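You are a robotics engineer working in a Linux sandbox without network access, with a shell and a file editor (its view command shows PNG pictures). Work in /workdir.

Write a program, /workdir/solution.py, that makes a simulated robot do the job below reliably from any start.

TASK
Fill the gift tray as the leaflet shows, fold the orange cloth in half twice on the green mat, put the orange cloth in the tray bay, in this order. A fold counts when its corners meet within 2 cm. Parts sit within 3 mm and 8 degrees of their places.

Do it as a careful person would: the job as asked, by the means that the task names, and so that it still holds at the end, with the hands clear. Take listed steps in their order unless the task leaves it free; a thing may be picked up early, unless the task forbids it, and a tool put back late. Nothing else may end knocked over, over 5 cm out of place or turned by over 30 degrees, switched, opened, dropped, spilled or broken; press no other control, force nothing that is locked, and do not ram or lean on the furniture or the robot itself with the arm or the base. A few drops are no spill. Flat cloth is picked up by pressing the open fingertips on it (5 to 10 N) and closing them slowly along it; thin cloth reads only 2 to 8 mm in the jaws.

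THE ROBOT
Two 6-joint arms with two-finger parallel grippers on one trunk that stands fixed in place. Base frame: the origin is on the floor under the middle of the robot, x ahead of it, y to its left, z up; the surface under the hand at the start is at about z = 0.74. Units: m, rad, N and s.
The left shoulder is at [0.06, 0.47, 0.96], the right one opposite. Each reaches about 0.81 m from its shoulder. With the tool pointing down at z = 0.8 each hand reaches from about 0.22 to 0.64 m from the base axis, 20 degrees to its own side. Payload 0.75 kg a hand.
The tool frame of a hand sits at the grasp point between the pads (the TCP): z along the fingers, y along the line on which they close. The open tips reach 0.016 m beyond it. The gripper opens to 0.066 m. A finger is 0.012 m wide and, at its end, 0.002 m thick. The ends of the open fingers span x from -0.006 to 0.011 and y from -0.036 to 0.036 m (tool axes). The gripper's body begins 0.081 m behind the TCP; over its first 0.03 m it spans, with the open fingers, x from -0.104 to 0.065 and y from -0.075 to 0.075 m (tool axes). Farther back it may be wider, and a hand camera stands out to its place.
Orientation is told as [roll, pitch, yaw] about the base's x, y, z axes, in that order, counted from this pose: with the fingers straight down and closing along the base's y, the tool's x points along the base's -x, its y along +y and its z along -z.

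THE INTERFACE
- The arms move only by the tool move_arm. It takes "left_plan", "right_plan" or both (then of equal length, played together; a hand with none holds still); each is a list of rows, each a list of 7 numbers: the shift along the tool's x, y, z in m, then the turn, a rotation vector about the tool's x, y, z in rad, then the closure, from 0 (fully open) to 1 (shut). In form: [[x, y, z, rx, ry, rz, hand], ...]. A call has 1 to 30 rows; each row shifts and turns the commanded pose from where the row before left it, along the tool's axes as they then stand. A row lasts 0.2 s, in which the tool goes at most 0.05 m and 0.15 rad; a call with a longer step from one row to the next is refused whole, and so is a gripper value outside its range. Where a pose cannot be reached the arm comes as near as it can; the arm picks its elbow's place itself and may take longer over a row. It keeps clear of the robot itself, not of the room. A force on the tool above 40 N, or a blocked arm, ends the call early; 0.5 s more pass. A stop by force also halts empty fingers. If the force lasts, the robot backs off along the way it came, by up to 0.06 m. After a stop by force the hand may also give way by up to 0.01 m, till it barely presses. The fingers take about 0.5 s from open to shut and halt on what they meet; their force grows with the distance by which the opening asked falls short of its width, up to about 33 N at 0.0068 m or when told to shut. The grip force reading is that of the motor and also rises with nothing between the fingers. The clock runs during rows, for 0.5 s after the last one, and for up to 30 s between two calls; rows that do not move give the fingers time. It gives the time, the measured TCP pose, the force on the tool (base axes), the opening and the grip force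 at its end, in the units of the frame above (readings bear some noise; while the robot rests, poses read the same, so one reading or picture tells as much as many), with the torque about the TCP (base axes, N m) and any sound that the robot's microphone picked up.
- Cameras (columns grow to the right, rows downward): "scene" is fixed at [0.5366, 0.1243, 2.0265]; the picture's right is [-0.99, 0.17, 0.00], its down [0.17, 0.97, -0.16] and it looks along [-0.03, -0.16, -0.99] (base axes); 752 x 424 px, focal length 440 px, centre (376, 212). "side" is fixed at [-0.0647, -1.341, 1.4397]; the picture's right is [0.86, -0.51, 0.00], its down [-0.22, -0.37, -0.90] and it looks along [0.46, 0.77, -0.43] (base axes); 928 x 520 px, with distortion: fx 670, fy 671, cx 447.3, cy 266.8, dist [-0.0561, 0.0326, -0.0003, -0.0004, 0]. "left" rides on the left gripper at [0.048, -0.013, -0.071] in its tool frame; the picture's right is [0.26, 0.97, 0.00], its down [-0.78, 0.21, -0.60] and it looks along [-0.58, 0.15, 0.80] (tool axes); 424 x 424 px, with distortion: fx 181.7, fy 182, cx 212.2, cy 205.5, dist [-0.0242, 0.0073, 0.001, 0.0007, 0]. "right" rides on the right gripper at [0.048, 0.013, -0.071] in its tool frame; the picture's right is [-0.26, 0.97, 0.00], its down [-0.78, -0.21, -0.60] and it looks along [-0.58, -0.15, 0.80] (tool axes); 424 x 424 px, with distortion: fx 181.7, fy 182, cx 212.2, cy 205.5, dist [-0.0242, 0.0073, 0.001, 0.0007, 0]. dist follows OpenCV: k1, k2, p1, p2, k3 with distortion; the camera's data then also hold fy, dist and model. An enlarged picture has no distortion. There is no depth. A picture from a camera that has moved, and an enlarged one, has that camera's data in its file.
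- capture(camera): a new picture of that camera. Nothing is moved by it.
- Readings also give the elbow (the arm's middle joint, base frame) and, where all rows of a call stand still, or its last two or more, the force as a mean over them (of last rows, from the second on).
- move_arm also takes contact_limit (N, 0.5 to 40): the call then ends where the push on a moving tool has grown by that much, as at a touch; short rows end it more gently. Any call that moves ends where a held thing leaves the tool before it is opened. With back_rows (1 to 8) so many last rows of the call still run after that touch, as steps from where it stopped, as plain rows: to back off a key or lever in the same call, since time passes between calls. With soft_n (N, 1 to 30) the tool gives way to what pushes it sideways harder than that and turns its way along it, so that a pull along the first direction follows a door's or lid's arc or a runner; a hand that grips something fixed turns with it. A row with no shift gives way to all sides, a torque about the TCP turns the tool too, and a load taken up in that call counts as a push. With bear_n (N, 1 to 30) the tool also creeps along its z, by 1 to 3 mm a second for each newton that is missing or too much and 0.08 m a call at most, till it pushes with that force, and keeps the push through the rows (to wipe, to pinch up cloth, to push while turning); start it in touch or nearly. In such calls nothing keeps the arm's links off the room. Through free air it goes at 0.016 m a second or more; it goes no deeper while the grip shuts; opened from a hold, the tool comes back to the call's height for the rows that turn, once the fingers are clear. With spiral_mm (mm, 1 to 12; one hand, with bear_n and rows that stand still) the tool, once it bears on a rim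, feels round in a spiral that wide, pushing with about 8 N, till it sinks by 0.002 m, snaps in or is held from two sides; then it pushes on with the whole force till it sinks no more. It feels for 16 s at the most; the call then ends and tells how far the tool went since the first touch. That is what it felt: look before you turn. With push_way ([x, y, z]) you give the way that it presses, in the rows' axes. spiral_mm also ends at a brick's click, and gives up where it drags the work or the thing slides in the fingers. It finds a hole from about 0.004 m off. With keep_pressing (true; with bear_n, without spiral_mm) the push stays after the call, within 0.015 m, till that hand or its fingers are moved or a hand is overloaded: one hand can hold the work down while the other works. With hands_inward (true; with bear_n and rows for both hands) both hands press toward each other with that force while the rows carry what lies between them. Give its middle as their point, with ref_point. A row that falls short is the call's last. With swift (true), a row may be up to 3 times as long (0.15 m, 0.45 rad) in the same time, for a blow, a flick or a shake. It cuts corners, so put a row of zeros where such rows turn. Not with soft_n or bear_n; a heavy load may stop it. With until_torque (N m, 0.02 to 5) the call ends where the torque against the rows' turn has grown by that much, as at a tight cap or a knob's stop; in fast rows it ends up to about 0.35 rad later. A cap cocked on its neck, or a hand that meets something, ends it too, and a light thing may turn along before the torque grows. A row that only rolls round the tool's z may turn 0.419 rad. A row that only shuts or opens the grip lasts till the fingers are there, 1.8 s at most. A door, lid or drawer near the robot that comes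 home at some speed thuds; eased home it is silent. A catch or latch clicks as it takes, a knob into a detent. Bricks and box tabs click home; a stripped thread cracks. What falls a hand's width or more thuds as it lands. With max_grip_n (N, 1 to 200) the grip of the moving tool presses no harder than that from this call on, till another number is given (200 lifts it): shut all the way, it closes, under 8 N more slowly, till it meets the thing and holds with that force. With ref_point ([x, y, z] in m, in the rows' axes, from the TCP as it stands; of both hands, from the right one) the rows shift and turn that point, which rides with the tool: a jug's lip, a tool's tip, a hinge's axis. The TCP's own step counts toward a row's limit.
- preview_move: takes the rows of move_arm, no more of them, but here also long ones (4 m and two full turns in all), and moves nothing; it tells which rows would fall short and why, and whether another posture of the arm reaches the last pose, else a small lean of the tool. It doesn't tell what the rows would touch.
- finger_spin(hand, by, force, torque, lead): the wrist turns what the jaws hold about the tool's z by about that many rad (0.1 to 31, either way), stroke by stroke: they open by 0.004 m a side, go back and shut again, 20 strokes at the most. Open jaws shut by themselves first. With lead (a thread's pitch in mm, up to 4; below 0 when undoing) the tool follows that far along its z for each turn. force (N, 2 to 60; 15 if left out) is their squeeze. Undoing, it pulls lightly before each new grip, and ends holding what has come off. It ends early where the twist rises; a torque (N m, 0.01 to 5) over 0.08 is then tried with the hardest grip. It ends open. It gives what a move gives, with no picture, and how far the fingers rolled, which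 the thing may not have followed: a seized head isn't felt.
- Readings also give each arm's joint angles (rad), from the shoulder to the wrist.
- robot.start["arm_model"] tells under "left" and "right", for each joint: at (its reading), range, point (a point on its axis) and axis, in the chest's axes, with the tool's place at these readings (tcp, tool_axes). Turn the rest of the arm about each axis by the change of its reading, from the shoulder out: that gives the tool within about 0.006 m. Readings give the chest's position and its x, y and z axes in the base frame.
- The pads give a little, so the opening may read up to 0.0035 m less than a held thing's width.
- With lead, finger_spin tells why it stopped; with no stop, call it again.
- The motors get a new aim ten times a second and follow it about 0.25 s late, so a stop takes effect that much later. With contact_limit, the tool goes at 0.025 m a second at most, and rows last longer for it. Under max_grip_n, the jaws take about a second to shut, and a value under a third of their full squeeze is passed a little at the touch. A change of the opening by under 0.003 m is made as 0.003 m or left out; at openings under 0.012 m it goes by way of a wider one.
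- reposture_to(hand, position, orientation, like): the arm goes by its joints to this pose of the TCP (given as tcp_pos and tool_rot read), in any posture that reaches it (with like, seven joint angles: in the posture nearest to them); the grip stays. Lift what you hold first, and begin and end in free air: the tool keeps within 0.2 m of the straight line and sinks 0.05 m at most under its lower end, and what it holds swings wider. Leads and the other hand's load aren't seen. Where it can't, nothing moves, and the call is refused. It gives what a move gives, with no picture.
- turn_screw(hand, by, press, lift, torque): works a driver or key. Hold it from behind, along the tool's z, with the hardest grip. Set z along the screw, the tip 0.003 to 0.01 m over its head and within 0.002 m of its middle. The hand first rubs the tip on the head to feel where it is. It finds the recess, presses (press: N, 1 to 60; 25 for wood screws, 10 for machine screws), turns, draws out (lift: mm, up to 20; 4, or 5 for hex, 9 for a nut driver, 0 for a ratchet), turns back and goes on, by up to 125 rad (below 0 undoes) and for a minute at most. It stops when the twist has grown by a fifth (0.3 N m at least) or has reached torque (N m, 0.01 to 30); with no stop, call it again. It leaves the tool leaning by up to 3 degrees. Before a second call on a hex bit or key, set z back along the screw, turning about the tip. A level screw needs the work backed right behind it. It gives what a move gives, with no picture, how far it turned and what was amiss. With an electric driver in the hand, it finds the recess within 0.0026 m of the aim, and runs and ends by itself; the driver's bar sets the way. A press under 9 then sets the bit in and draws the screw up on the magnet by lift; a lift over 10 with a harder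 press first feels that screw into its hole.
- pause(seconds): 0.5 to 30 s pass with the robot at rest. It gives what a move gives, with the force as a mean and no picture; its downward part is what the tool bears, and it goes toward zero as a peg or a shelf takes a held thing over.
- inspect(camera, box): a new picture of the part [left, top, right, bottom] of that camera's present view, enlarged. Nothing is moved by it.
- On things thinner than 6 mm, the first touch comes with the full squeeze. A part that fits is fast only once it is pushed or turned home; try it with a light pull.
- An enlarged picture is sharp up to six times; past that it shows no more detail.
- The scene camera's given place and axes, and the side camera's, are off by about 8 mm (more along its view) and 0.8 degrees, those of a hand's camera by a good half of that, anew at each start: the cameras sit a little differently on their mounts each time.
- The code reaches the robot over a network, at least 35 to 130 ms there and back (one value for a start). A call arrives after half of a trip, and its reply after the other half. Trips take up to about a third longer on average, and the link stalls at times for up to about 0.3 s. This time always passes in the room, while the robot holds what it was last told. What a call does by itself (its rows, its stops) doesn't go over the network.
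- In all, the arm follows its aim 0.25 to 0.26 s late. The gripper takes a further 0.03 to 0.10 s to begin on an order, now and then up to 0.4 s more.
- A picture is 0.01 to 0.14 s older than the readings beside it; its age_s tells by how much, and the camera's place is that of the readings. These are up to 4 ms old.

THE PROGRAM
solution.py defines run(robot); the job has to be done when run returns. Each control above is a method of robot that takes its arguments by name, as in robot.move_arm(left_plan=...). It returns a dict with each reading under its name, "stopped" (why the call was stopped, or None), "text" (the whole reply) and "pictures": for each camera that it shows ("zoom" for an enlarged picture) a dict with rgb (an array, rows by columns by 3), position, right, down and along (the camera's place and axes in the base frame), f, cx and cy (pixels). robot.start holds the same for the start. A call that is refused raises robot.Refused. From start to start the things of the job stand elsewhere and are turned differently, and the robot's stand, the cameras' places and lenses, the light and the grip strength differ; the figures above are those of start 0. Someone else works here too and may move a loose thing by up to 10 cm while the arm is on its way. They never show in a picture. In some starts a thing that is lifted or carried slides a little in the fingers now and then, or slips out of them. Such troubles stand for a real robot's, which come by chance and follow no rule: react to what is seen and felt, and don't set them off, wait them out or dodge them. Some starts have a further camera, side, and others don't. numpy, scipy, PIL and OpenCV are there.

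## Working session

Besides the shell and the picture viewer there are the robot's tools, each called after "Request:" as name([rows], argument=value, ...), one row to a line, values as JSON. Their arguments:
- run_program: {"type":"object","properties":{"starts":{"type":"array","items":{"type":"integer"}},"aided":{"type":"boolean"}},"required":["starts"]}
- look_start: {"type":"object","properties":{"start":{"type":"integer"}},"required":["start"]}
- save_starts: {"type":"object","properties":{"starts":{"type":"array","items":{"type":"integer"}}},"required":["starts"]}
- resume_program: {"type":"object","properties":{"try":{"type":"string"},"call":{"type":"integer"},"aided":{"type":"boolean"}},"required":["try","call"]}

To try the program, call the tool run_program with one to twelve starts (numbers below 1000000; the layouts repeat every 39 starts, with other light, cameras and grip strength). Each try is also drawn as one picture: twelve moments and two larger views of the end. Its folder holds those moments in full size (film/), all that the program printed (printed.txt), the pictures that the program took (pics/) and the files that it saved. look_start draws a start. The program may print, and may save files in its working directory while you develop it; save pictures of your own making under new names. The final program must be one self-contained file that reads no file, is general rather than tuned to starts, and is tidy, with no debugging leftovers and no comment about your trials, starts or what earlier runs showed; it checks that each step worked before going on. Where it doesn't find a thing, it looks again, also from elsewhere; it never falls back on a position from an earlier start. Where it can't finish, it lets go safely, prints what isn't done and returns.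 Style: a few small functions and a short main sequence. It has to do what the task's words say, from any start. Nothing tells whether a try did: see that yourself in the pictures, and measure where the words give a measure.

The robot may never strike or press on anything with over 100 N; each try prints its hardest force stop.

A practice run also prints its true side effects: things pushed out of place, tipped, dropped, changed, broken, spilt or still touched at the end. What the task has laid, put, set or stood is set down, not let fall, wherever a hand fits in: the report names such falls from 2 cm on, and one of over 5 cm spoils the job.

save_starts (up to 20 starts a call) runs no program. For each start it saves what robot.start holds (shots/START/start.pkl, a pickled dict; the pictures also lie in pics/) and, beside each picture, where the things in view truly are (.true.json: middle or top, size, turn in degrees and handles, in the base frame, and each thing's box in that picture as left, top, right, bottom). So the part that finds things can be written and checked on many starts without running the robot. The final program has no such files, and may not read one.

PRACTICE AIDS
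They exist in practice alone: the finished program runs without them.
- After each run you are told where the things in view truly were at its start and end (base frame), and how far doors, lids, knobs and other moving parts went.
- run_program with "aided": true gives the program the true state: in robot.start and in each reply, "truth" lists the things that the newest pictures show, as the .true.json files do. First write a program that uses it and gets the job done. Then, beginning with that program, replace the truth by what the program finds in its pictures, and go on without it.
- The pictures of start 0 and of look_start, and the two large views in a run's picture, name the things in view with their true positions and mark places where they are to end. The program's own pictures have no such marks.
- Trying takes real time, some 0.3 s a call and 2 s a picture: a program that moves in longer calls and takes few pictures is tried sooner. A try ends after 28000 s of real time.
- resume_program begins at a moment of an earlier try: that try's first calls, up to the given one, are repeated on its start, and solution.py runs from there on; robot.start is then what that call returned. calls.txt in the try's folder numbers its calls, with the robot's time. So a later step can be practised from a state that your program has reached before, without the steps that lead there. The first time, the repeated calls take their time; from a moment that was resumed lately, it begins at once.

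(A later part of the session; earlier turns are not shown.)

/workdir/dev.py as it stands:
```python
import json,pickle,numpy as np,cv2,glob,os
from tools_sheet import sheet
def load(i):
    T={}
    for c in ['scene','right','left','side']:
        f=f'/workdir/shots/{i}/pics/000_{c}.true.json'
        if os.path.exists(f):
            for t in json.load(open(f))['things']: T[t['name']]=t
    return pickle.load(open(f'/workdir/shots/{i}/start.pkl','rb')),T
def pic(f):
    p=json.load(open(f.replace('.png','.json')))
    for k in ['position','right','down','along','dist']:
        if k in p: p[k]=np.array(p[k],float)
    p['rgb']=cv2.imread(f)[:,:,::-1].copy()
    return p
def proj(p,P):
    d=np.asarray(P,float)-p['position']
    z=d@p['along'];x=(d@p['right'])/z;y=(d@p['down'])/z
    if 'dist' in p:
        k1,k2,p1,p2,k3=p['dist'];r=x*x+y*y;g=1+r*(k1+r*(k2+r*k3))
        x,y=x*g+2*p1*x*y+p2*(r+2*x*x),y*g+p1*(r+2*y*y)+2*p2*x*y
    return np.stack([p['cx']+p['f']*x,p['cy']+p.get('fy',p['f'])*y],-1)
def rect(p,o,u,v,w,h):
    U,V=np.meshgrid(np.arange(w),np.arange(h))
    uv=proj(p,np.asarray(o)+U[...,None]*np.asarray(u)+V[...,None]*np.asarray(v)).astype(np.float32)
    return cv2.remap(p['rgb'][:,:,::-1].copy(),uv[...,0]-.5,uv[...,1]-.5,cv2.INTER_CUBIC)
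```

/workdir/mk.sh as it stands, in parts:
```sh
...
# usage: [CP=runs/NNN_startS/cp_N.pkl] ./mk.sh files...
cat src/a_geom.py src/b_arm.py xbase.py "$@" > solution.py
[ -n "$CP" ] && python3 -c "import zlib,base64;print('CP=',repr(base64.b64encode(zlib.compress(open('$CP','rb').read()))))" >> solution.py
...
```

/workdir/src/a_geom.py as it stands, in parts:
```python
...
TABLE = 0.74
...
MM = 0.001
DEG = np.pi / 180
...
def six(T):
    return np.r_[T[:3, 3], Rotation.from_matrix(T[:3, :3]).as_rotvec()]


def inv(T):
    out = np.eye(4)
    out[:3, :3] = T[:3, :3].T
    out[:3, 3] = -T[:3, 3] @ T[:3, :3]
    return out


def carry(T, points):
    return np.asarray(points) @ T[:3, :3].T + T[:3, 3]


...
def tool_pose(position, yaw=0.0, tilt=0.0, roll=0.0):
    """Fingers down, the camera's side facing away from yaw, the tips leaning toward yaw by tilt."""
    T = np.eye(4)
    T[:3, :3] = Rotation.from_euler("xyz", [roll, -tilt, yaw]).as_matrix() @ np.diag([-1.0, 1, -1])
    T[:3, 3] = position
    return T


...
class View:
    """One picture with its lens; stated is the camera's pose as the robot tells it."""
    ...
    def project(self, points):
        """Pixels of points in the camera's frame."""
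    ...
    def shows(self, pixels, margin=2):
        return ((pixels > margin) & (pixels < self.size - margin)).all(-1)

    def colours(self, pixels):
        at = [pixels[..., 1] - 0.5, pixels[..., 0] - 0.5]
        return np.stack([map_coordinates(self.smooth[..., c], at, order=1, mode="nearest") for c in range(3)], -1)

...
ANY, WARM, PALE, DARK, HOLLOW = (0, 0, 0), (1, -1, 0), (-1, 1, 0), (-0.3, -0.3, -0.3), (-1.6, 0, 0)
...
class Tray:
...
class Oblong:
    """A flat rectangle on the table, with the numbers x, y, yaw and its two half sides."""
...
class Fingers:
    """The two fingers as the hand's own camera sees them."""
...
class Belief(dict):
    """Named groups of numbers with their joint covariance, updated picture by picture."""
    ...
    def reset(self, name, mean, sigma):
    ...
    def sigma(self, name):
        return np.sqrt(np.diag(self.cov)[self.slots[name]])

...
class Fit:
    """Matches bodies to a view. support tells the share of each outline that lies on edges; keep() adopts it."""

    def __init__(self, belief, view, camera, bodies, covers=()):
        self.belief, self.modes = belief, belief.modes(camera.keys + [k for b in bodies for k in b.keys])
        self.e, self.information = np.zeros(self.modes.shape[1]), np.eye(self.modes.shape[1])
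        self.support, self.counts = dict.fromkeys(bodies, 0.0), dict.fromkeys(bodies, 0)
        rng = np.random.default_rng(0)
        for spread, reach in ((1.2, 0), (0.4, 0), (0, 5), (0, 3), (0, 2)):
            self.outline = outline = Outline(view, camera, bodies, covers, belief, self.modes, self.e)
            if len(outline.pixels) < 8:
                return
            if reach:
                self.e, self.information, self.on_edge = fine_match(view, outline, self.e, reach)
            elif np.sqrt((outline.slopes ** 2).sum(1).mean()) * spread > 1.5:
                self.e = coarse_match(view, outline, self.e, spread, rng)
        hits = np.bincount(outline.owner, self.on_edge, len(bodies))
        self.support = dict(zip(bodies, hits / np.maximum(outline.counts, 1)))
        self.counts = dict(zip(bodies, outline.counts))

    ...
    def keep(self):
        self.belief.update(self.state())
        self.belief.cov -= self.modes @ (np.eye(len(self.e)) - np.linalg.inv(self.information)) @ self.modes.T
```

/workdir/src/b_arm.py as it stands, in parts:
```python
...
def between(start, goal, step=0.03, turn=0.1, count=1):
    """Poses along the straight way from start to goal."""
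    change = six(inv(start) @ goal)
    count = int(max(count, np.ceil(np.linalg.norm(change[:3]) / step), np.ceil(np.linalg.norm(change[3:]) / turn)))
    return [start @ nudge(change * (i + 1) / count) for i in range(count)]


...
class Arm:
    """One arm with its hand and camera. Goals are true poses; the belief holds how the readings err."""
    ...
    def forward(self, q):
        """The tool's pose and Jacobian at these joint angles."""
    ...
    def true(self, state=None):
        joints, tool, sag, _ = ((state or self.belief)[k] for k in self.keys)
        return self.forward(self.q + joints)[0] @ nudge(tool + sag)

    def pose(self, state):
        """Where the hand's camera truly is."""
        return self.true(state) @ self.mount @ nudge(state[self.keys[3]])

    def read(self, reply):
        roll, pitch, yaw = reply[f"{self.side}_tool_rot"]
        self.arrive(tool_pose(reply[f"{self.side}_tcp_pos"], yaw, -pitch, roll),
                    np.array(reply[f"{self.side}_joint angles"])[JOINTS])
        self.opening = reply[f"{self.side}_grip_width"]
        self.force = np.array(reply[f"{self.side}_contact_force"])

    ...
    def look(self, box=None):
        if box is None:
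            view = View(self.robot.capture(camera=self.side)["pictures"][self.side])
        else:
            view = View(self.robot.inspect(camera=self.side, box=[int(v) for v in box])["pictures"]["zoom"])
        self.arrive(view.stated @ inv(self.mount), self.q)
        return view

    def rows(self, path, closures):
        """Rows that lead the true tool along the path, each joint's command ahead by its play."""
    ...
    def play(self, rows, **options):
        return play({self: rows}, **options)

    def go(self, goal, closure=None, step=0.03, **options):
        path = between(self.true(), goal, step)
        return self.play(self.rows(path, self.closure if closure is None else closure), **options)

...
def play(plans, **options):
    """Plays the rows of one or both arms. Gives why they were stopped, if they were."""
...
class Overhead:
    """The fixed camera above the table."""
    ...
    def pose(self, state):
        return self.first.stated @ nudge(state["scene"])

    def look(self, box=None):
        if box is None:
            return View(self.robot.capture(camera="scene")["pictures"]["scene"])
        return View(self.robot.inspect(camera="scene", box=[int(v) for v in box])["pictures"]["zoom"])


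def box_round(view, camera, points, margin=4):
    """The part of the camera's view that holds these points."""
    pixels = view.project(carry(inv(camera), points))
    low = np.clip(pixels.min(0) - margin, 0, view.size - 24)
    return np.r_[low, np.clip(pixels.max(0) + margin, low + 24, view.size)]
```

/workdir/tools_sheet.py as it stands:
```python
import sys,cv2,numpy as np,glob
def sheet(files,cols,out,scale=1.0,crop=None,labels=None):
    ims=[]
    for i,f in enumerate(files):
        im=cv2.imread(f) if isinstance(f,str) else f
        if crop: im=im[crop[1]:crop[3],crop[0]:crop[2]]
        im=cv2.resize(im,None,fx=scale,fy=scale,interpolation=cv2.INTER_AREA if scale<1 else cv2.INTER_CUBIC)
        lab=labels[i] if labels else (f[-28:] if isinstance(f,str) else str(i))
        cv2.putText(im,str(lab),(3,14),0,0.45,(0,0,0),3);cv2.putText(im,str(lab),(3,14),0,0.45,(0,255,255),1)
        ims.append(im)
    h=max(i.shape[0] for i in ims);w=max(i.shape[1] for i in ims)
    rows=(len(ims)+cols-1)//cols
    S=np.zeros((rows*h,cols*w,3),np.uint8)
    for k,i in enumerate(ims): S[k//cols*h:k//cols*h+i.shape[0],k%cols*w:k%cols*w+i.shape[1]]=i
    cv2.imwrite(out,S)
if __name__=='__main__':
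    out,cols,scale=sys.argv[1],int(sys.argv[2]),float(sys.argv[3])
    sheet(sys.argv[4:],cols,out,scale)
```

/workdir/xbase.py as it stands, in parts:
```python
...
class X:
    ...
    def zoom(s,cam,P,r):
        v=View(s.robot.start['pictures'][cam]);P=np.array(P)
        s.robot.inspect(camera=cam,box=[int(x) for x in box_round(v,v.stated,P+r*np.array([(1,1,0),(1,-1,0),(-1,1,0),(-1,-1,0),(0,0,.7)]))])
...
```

View /workdir/tmp/a.png

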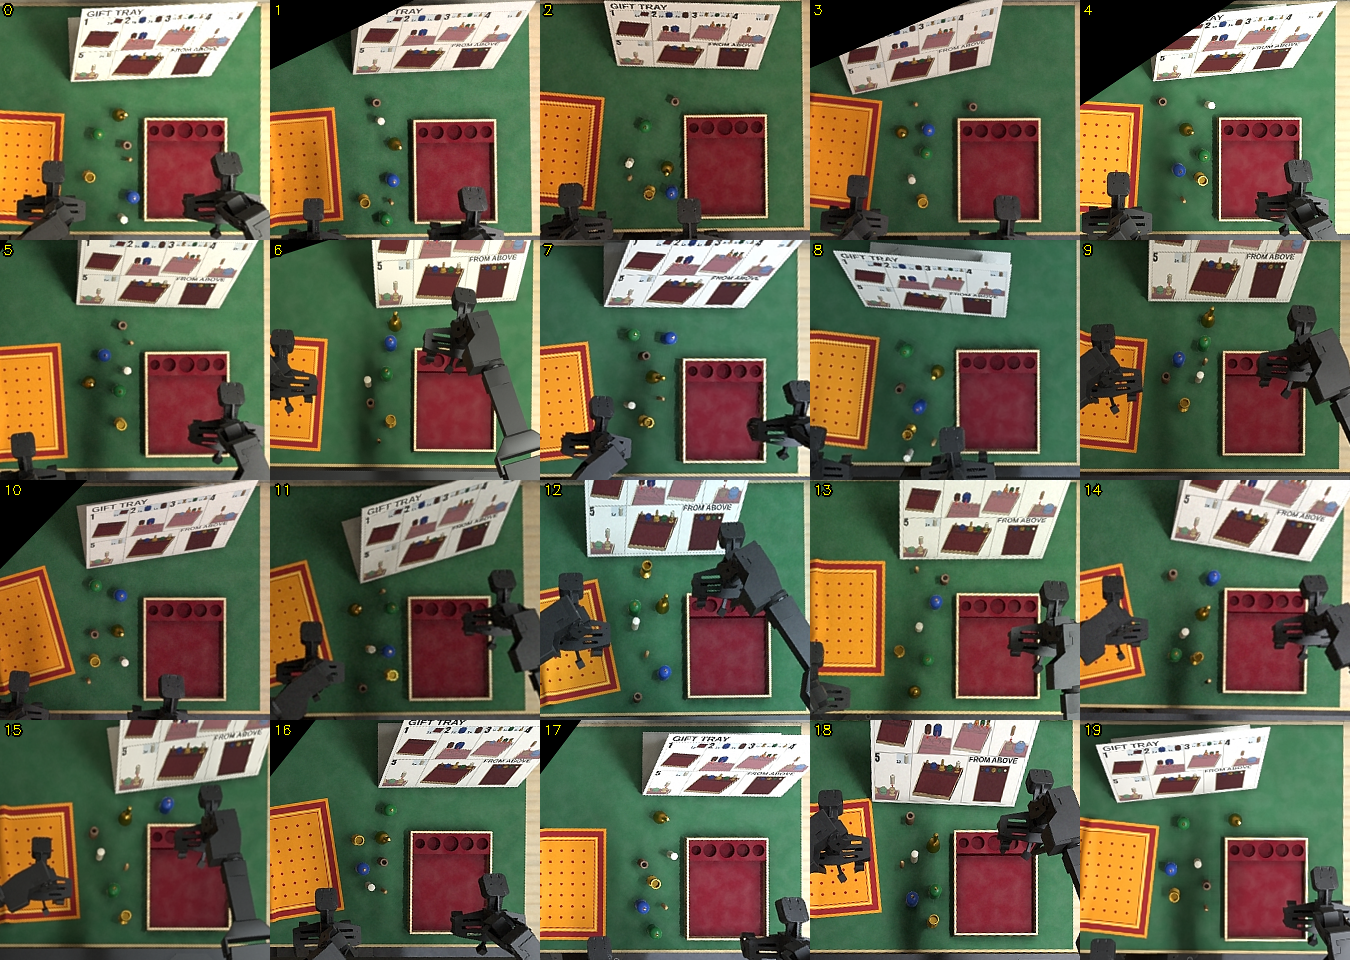

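```bash
cd /workdir; cat > tmp/q.py <<'E'
import sys;sys.path.insert(0,'.')
from dev import *
for i in range(39):
    s,T=load(i)
    if 'leaflet' in T: print(i,{a:b for a,b in T['leaflet'].items() if a not in('name','box')})
E
python3 tmp/q.py | head -8| cut -c1-300; python3 -c "
import cv2
a=cv2.imread('shots/36/pics/000_side.png');b=cv2.imread('shots/24/pics/000_side.png')
import numpy as np
cv2.imwrite('tmp/a.png',np.hstack([a[:,100:800],b[:,100:800]]) if a.shape==b.shape else a)"
```

```text
3 {'centre': [0.757, -0.158, 0.873], 'size': [0.42, 0.193, 0.265], 'yaw': -89.0, 'tilt': 0, 'foot_top_z': [0.74, 1.005]}
5 {'centre': [0.772, -0.26, 0.873], 'size': [0.42, 0.193, 0.265], 'yaw': -94.0, 'tilt': 0, 'foot_top_z': [0.74, 1.005]}
8 {'centre': [0.772, -0.271, 0.873], 'size': [0.42, 0.193, 0.265], 'yaw': -84.0, 'tilt': 0, 'foot_top_z': [0.74, 1.005]}
9 {'centre': [0.752, -0.15, 0.873], 'size': [0.42, 0.193, 0.265], 'yaw': -84.0, 'tilt': 0, 'foot_top_z': [0.74, 1.005]}
11 {'centre': [0.77, -0.23, 0.873], 'size': [0.42, 0.193, 0.265], 'yaw': -87.0, 'tilt': 0, 'foot_top_z': [0.74, 1.005]}
12 {'centre': [0.784, -0.351, 0.873], 'size': [0.42, 0.193, 0.265], 'yaw': -86.0, 'tilt': 0, 'foot_top_z': [0.74, 1.005]}
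13 {'centre': [0.759, -0.236, 0.873], 'size': [0.42, 0.193, 0.265], 'yaw': -82.0, 'tilt': 0, 'foot_top_z': [0.74, 1.005]}
14 {'centre': [0.799, -0.246, 0.873], 'size': [0.42, 0.193, 0.265], 'yaw': -90.0, 'tilt': 0, 'foot_top_z': [0.74, 1.005]}
```

View /workdir/tmp/a.png

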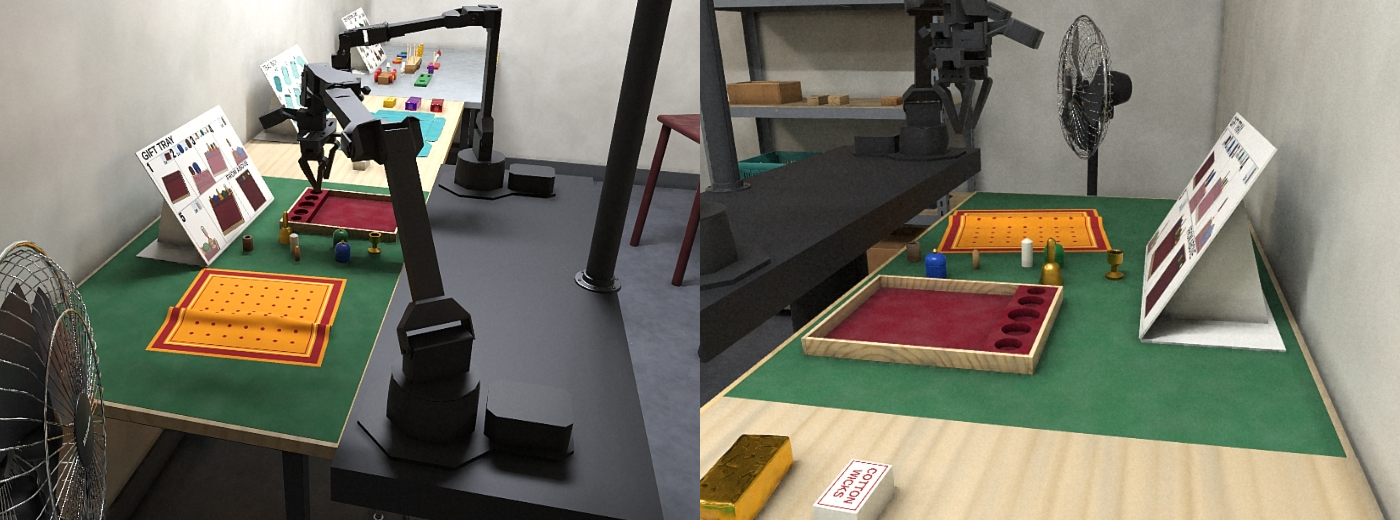

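```bash
cd /workdir; python3 - <<'E'
import re
s=open('src/a_geom.py').read()
s=s.replace('''    def __init__(self, belief, view, camera, bodies, covers=()):''','''    def __init__(self, belief, view, camera, bodies, covers=(), search=1.0):''')
s=s.replace('''((1.2, 0), (0.4, 0), (0, 5), (0, 3), (0, 2))''','''((1.2 * search, 0), (0.4 * search, 0), (0, 5), (0, 3), (0, 2))''')
open('src/a_geom.py','w').write(s)
E
cat > src/c_chart.py <<'E'


# ---------------------------------------------------------------- finding things by their colours

class Chart:
    """A view laid out flat on a level: rows run along x, columns along y."""

    def __init__(self, view, camera, low, high, step, level=TABLE):
        x, y = np.meshgrid(np.arange(low[0], high[0], step), np.arange(low[1], high[1], step), indexing="ij")
        self.step, self.points = step, np.dstack([x, y, np.full(x.shape, level)])
        pixels = view.project(carry(inv(camera), self.points))
        self.seen = view.shows(pixels)
        self.rgb = view.colours(pixels) * self.seen[..., None]

    def largest(self, mask, narrowest, gaps=0.0):
        """The points of the mask's largest patch, with small gaps closed and narrow strips left out."""
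        mask = mask.astype(np.uint8)
        for kind, width in ((cv2.MORPH_CLOSE, gaps), (cv2.MORPH_OPEN, narrowest)):
            mask = cv2.morphologyEx(mask, kind, np.ones((int(width / self.step) | 1,) * 2))
        count, labels, stats, _ = cv2.connectedComponentsWithStats(mask)
        return self.points[labels == 1 + stats[1:, 4].argmax()] if count > 1 else np.zeros((0, 3))


def is_green(rgb):
    return (rgb[..., 1] > 1.25 * rgb[..., 0] + 3) & (rgb[..., 1] > 1.05 * rgb[..., 2])


def is_red(rgb):
    return rgb[..., 0] > 1.3 * rgb[..., 1:].sum(-1) / 1.5 + 8 + 0.9 * rgb[..., 1]


def is_orange(rgb):
    return (rgb[..., 0] > 1.15 * rgb[..., 1] + 5) & (rgb[..., 1] > 1.35 * rgb[..., 2] + 10)


def is_warm(rgb):
    return (rgb[..., 0] > 1.15 * rgb[..., 1] + 5) & (rgb[..., 0] > 1.6 * rgb[..., 2])


def rectangle_round(points):
    """x, y, yaw and half sides of the smallest rectangle round the points, with the yaw nearest to 0."""
    centre, sides, degrees = cv2.minAreaRect((points[:, :2] / MM).astype(np.float32))
    quarters = round(degrees / 90)
    return np.r_[np.array(centre) * MM, (degrees - 90 * quarters) * DEG, np.roll(sides, quarters) * MM / 2]
E
cat > tmp/q.py <<'E'
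import sys;sys.path.insert(0,'.')
from dev import *
exec(open('src/a_geom.py').read()+open('src/b_arm.py').read()+open('src/c_chart.py').read())
ims=[]
for i in range(0,40,4):
    s,T=load(i)
    v=View(s['pictures']['scene']);c=Chart(v,v.stated,(.15,-.8),(1.0,.7),.004)
    m=np.zeros(c.rgb.shape,np.uint8)
    m[is_green(c.rgb)]=(0,160,0);m[is_warm(c.rgb)]=(255,0,255);m[is_orange(c.rgb)]=(0,160,255);m[is_red(c.rgb)]=(0,0,255)
    ims+=[c.rgb[::-1,::-1,::-1].astype(np.uint8),m[::-1,::-1]]
sheet(ims,4,'tmp/a.png',1)
E
python3 tmp/q.py; ls runs/064_start20/pics | head -20; python3 -c "
import cv2,glob
for f in sorted(glob.glob('runs/06[34]_start20/pics/*zoom.png'))[:8]: print(cv2.imread(f).shape)"
```

```text
064_scene.json
064_scene.png
069_scene.json
069_scene.png
070_zoom.json
070_zoom.png
071_scene.json
071_scene.png
074_scene.json
074_scene.png
075_scene.json
075_scene.png
078_scene.json
078_scene.png
079_right.json
079_right.png
085_scene.json
085_scene.png
086_zoom.json
086_zoom.png
(424, 752, 3)
(518, 928, 3)
(518, 928, 3)
(424, 752, 3)
(518, 928, 3)
(518, 928, 3)
(518, 928, 3)
(518, 928, 3)
```

View /workdir/tmp/a.png

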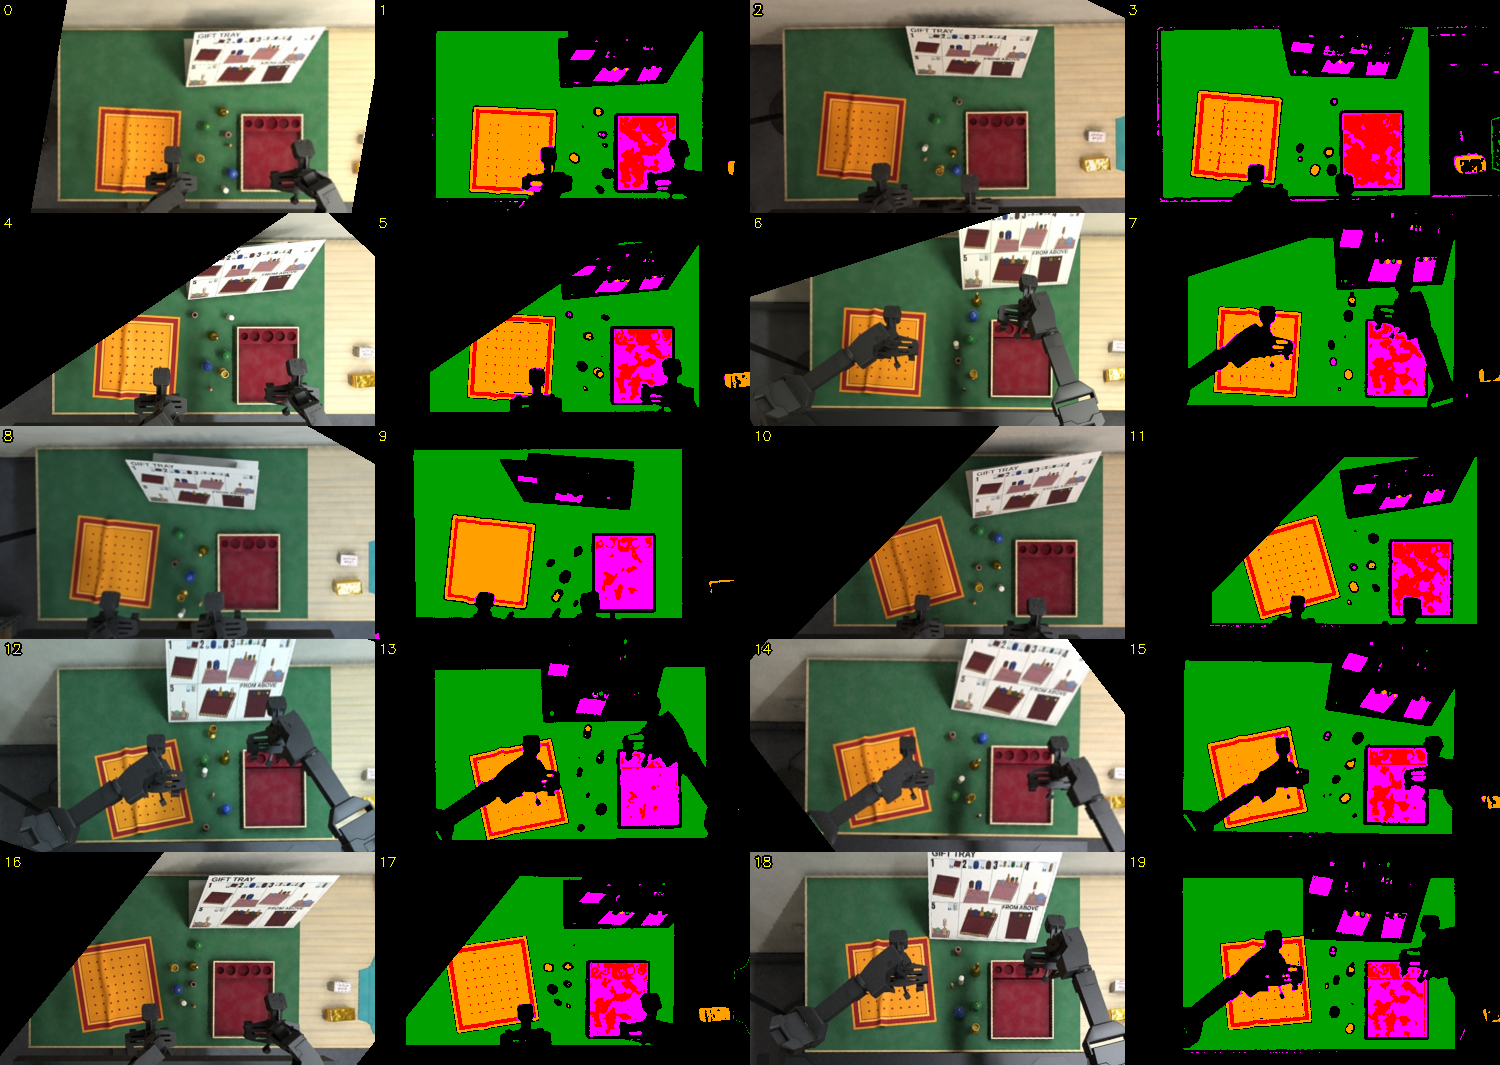

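```bash
cd /workdir; python3 - <<'E'
s=open('src/c_chart.py').read()
a=s.index('def is_red');b=s.index('def is_orange')
s=s[:a]+'''def is_crimson(rgb):
    return (rgb[..., 0] > 1.7 * rgb[..., 1] + 8) & (rgb[..., 2] > 0.75 * rgb[..., 1])


'''+s[b:]
open('src/c_chart.py','w').write(s)
E
cat > y1.py <<'E'
import pickle
np.set_printoptions(suppress=True,linewidth=200)
def run(robot):
    b=Belief();l,r=Arm(robot,b,'left'),Arm(robot,b,'right');top=Overhead(robot,b)
    T={t['name']:t for t in robot.start['truth']}
    for a in(l,r): Fit(b,View(robot.start['pictures'][a.side]),a,[Fingers(a)]).keep()
    G={l:tool_pose([.25,.45,1.0],-30*DEG),r:tool_pose([.22,-.62,1.02],0)}
    n=max(len(between(a.true(),g,.045)) for a,g in G.items())
    play({a:a.rows(between(a.true(),g,.045,count=n),0) for a,g in G.items()})
    v=top.look();c=Chart(v,top.pose(b),(.15,-.8),(1.0,.8),.004)
    tray,mat,cloth=Tray(),Oblong('mat',PALE,0),Oblong('cloth',WARM,.001)
    b.reset('tray',rectangle_round(c.largest(is_crimson(c.rgb),.036,.012))[:3],[.05,.05,.1])
    b.reset('mat',rectangle_round(c.largest(is_green(c.rgb),.02)),[.05,.05,.1,.02,.02])
    b.reset('cloth',rectangle_round(c.largest(is_warm(c.rgb)&~is_crimson(c.rgb),.036,.05)),[.05,.05,.1,.01,.01])
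    F=Fit(b,v,top,[tray,mat,cloth],[tray],0);F.keep();tt=np.array(T['red-lined gift tray']['centre'][:2])
    def say(tag,F): print(tag,' '.join('%.1f'%s for s in F.support.values()),'tray err',((b['tray'][:2]-tt)*1e3).round(1),(b['tray'][2]/DEG).round(2),(b.sigma('tray')*1e3).round(1),'mat',b['mat'][3:].round(3))
    say('top',F)
    x,y=b['tray'][:2];P=np.array([(px,py,TABLE) for px in(.2,.72) for py in(y-.13,y+.42)])
    z=top.look(box_round(v,top.pose(b),P));F=Fit(b,z,top,[tray,mat,cloth],[tray],0);F.keep();say('zoom',F)
    pickle.dump(dict(cam=top.pose(b),tray=b['tray']),open('cam.pkl','wb'))
    for p,yaw,tilt in(((.30,y,.95),0,10),((.36,y+.2,.9),60,0),((x+.12,y,.86),90,0),((x+.05,y,.88),-20,20)):
        r.go(tool_pose(p,yaw*DEG,tilt*DEG),step=.045);f=Fingers(r);F=Fit(b,r.look(),r,[tray,mat,cloth],[f,tray]);F.keep();say('hand',F)
    print('J',(b['right joints']/DEG).round(1),(b.sigma('right joints')/DEG).round(2))
    r.go(tool_pose((x+.116,y,.86),90*DEG));log=[(r.aim,r.q)]
    rng=np.random.default_rng(1)
    for k in range(26):
        d=rng.normal(size=6)*np.array([.15,.5,.5,.3,.3,.3])*DEG
        if k%2: d=abs(d)*np.sign(last)*.5
        last=d;row=six(inv(r.forward(r.aim)[0])@r.forward(r.aim+d)[0]);r.aim=r.aim+d
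        r.play([[*map(float,row),0.]]);log.append((r.aim,r.q))
    r.read(robot.pause(seconds=3));log.append((r.aim,r.q))
    np.save('log.npy',np.array(log))
E
cat src/a_geom.py src/b_arm.py src/c_chart.py y1.py > solution.py
```

```text
(no output)
```

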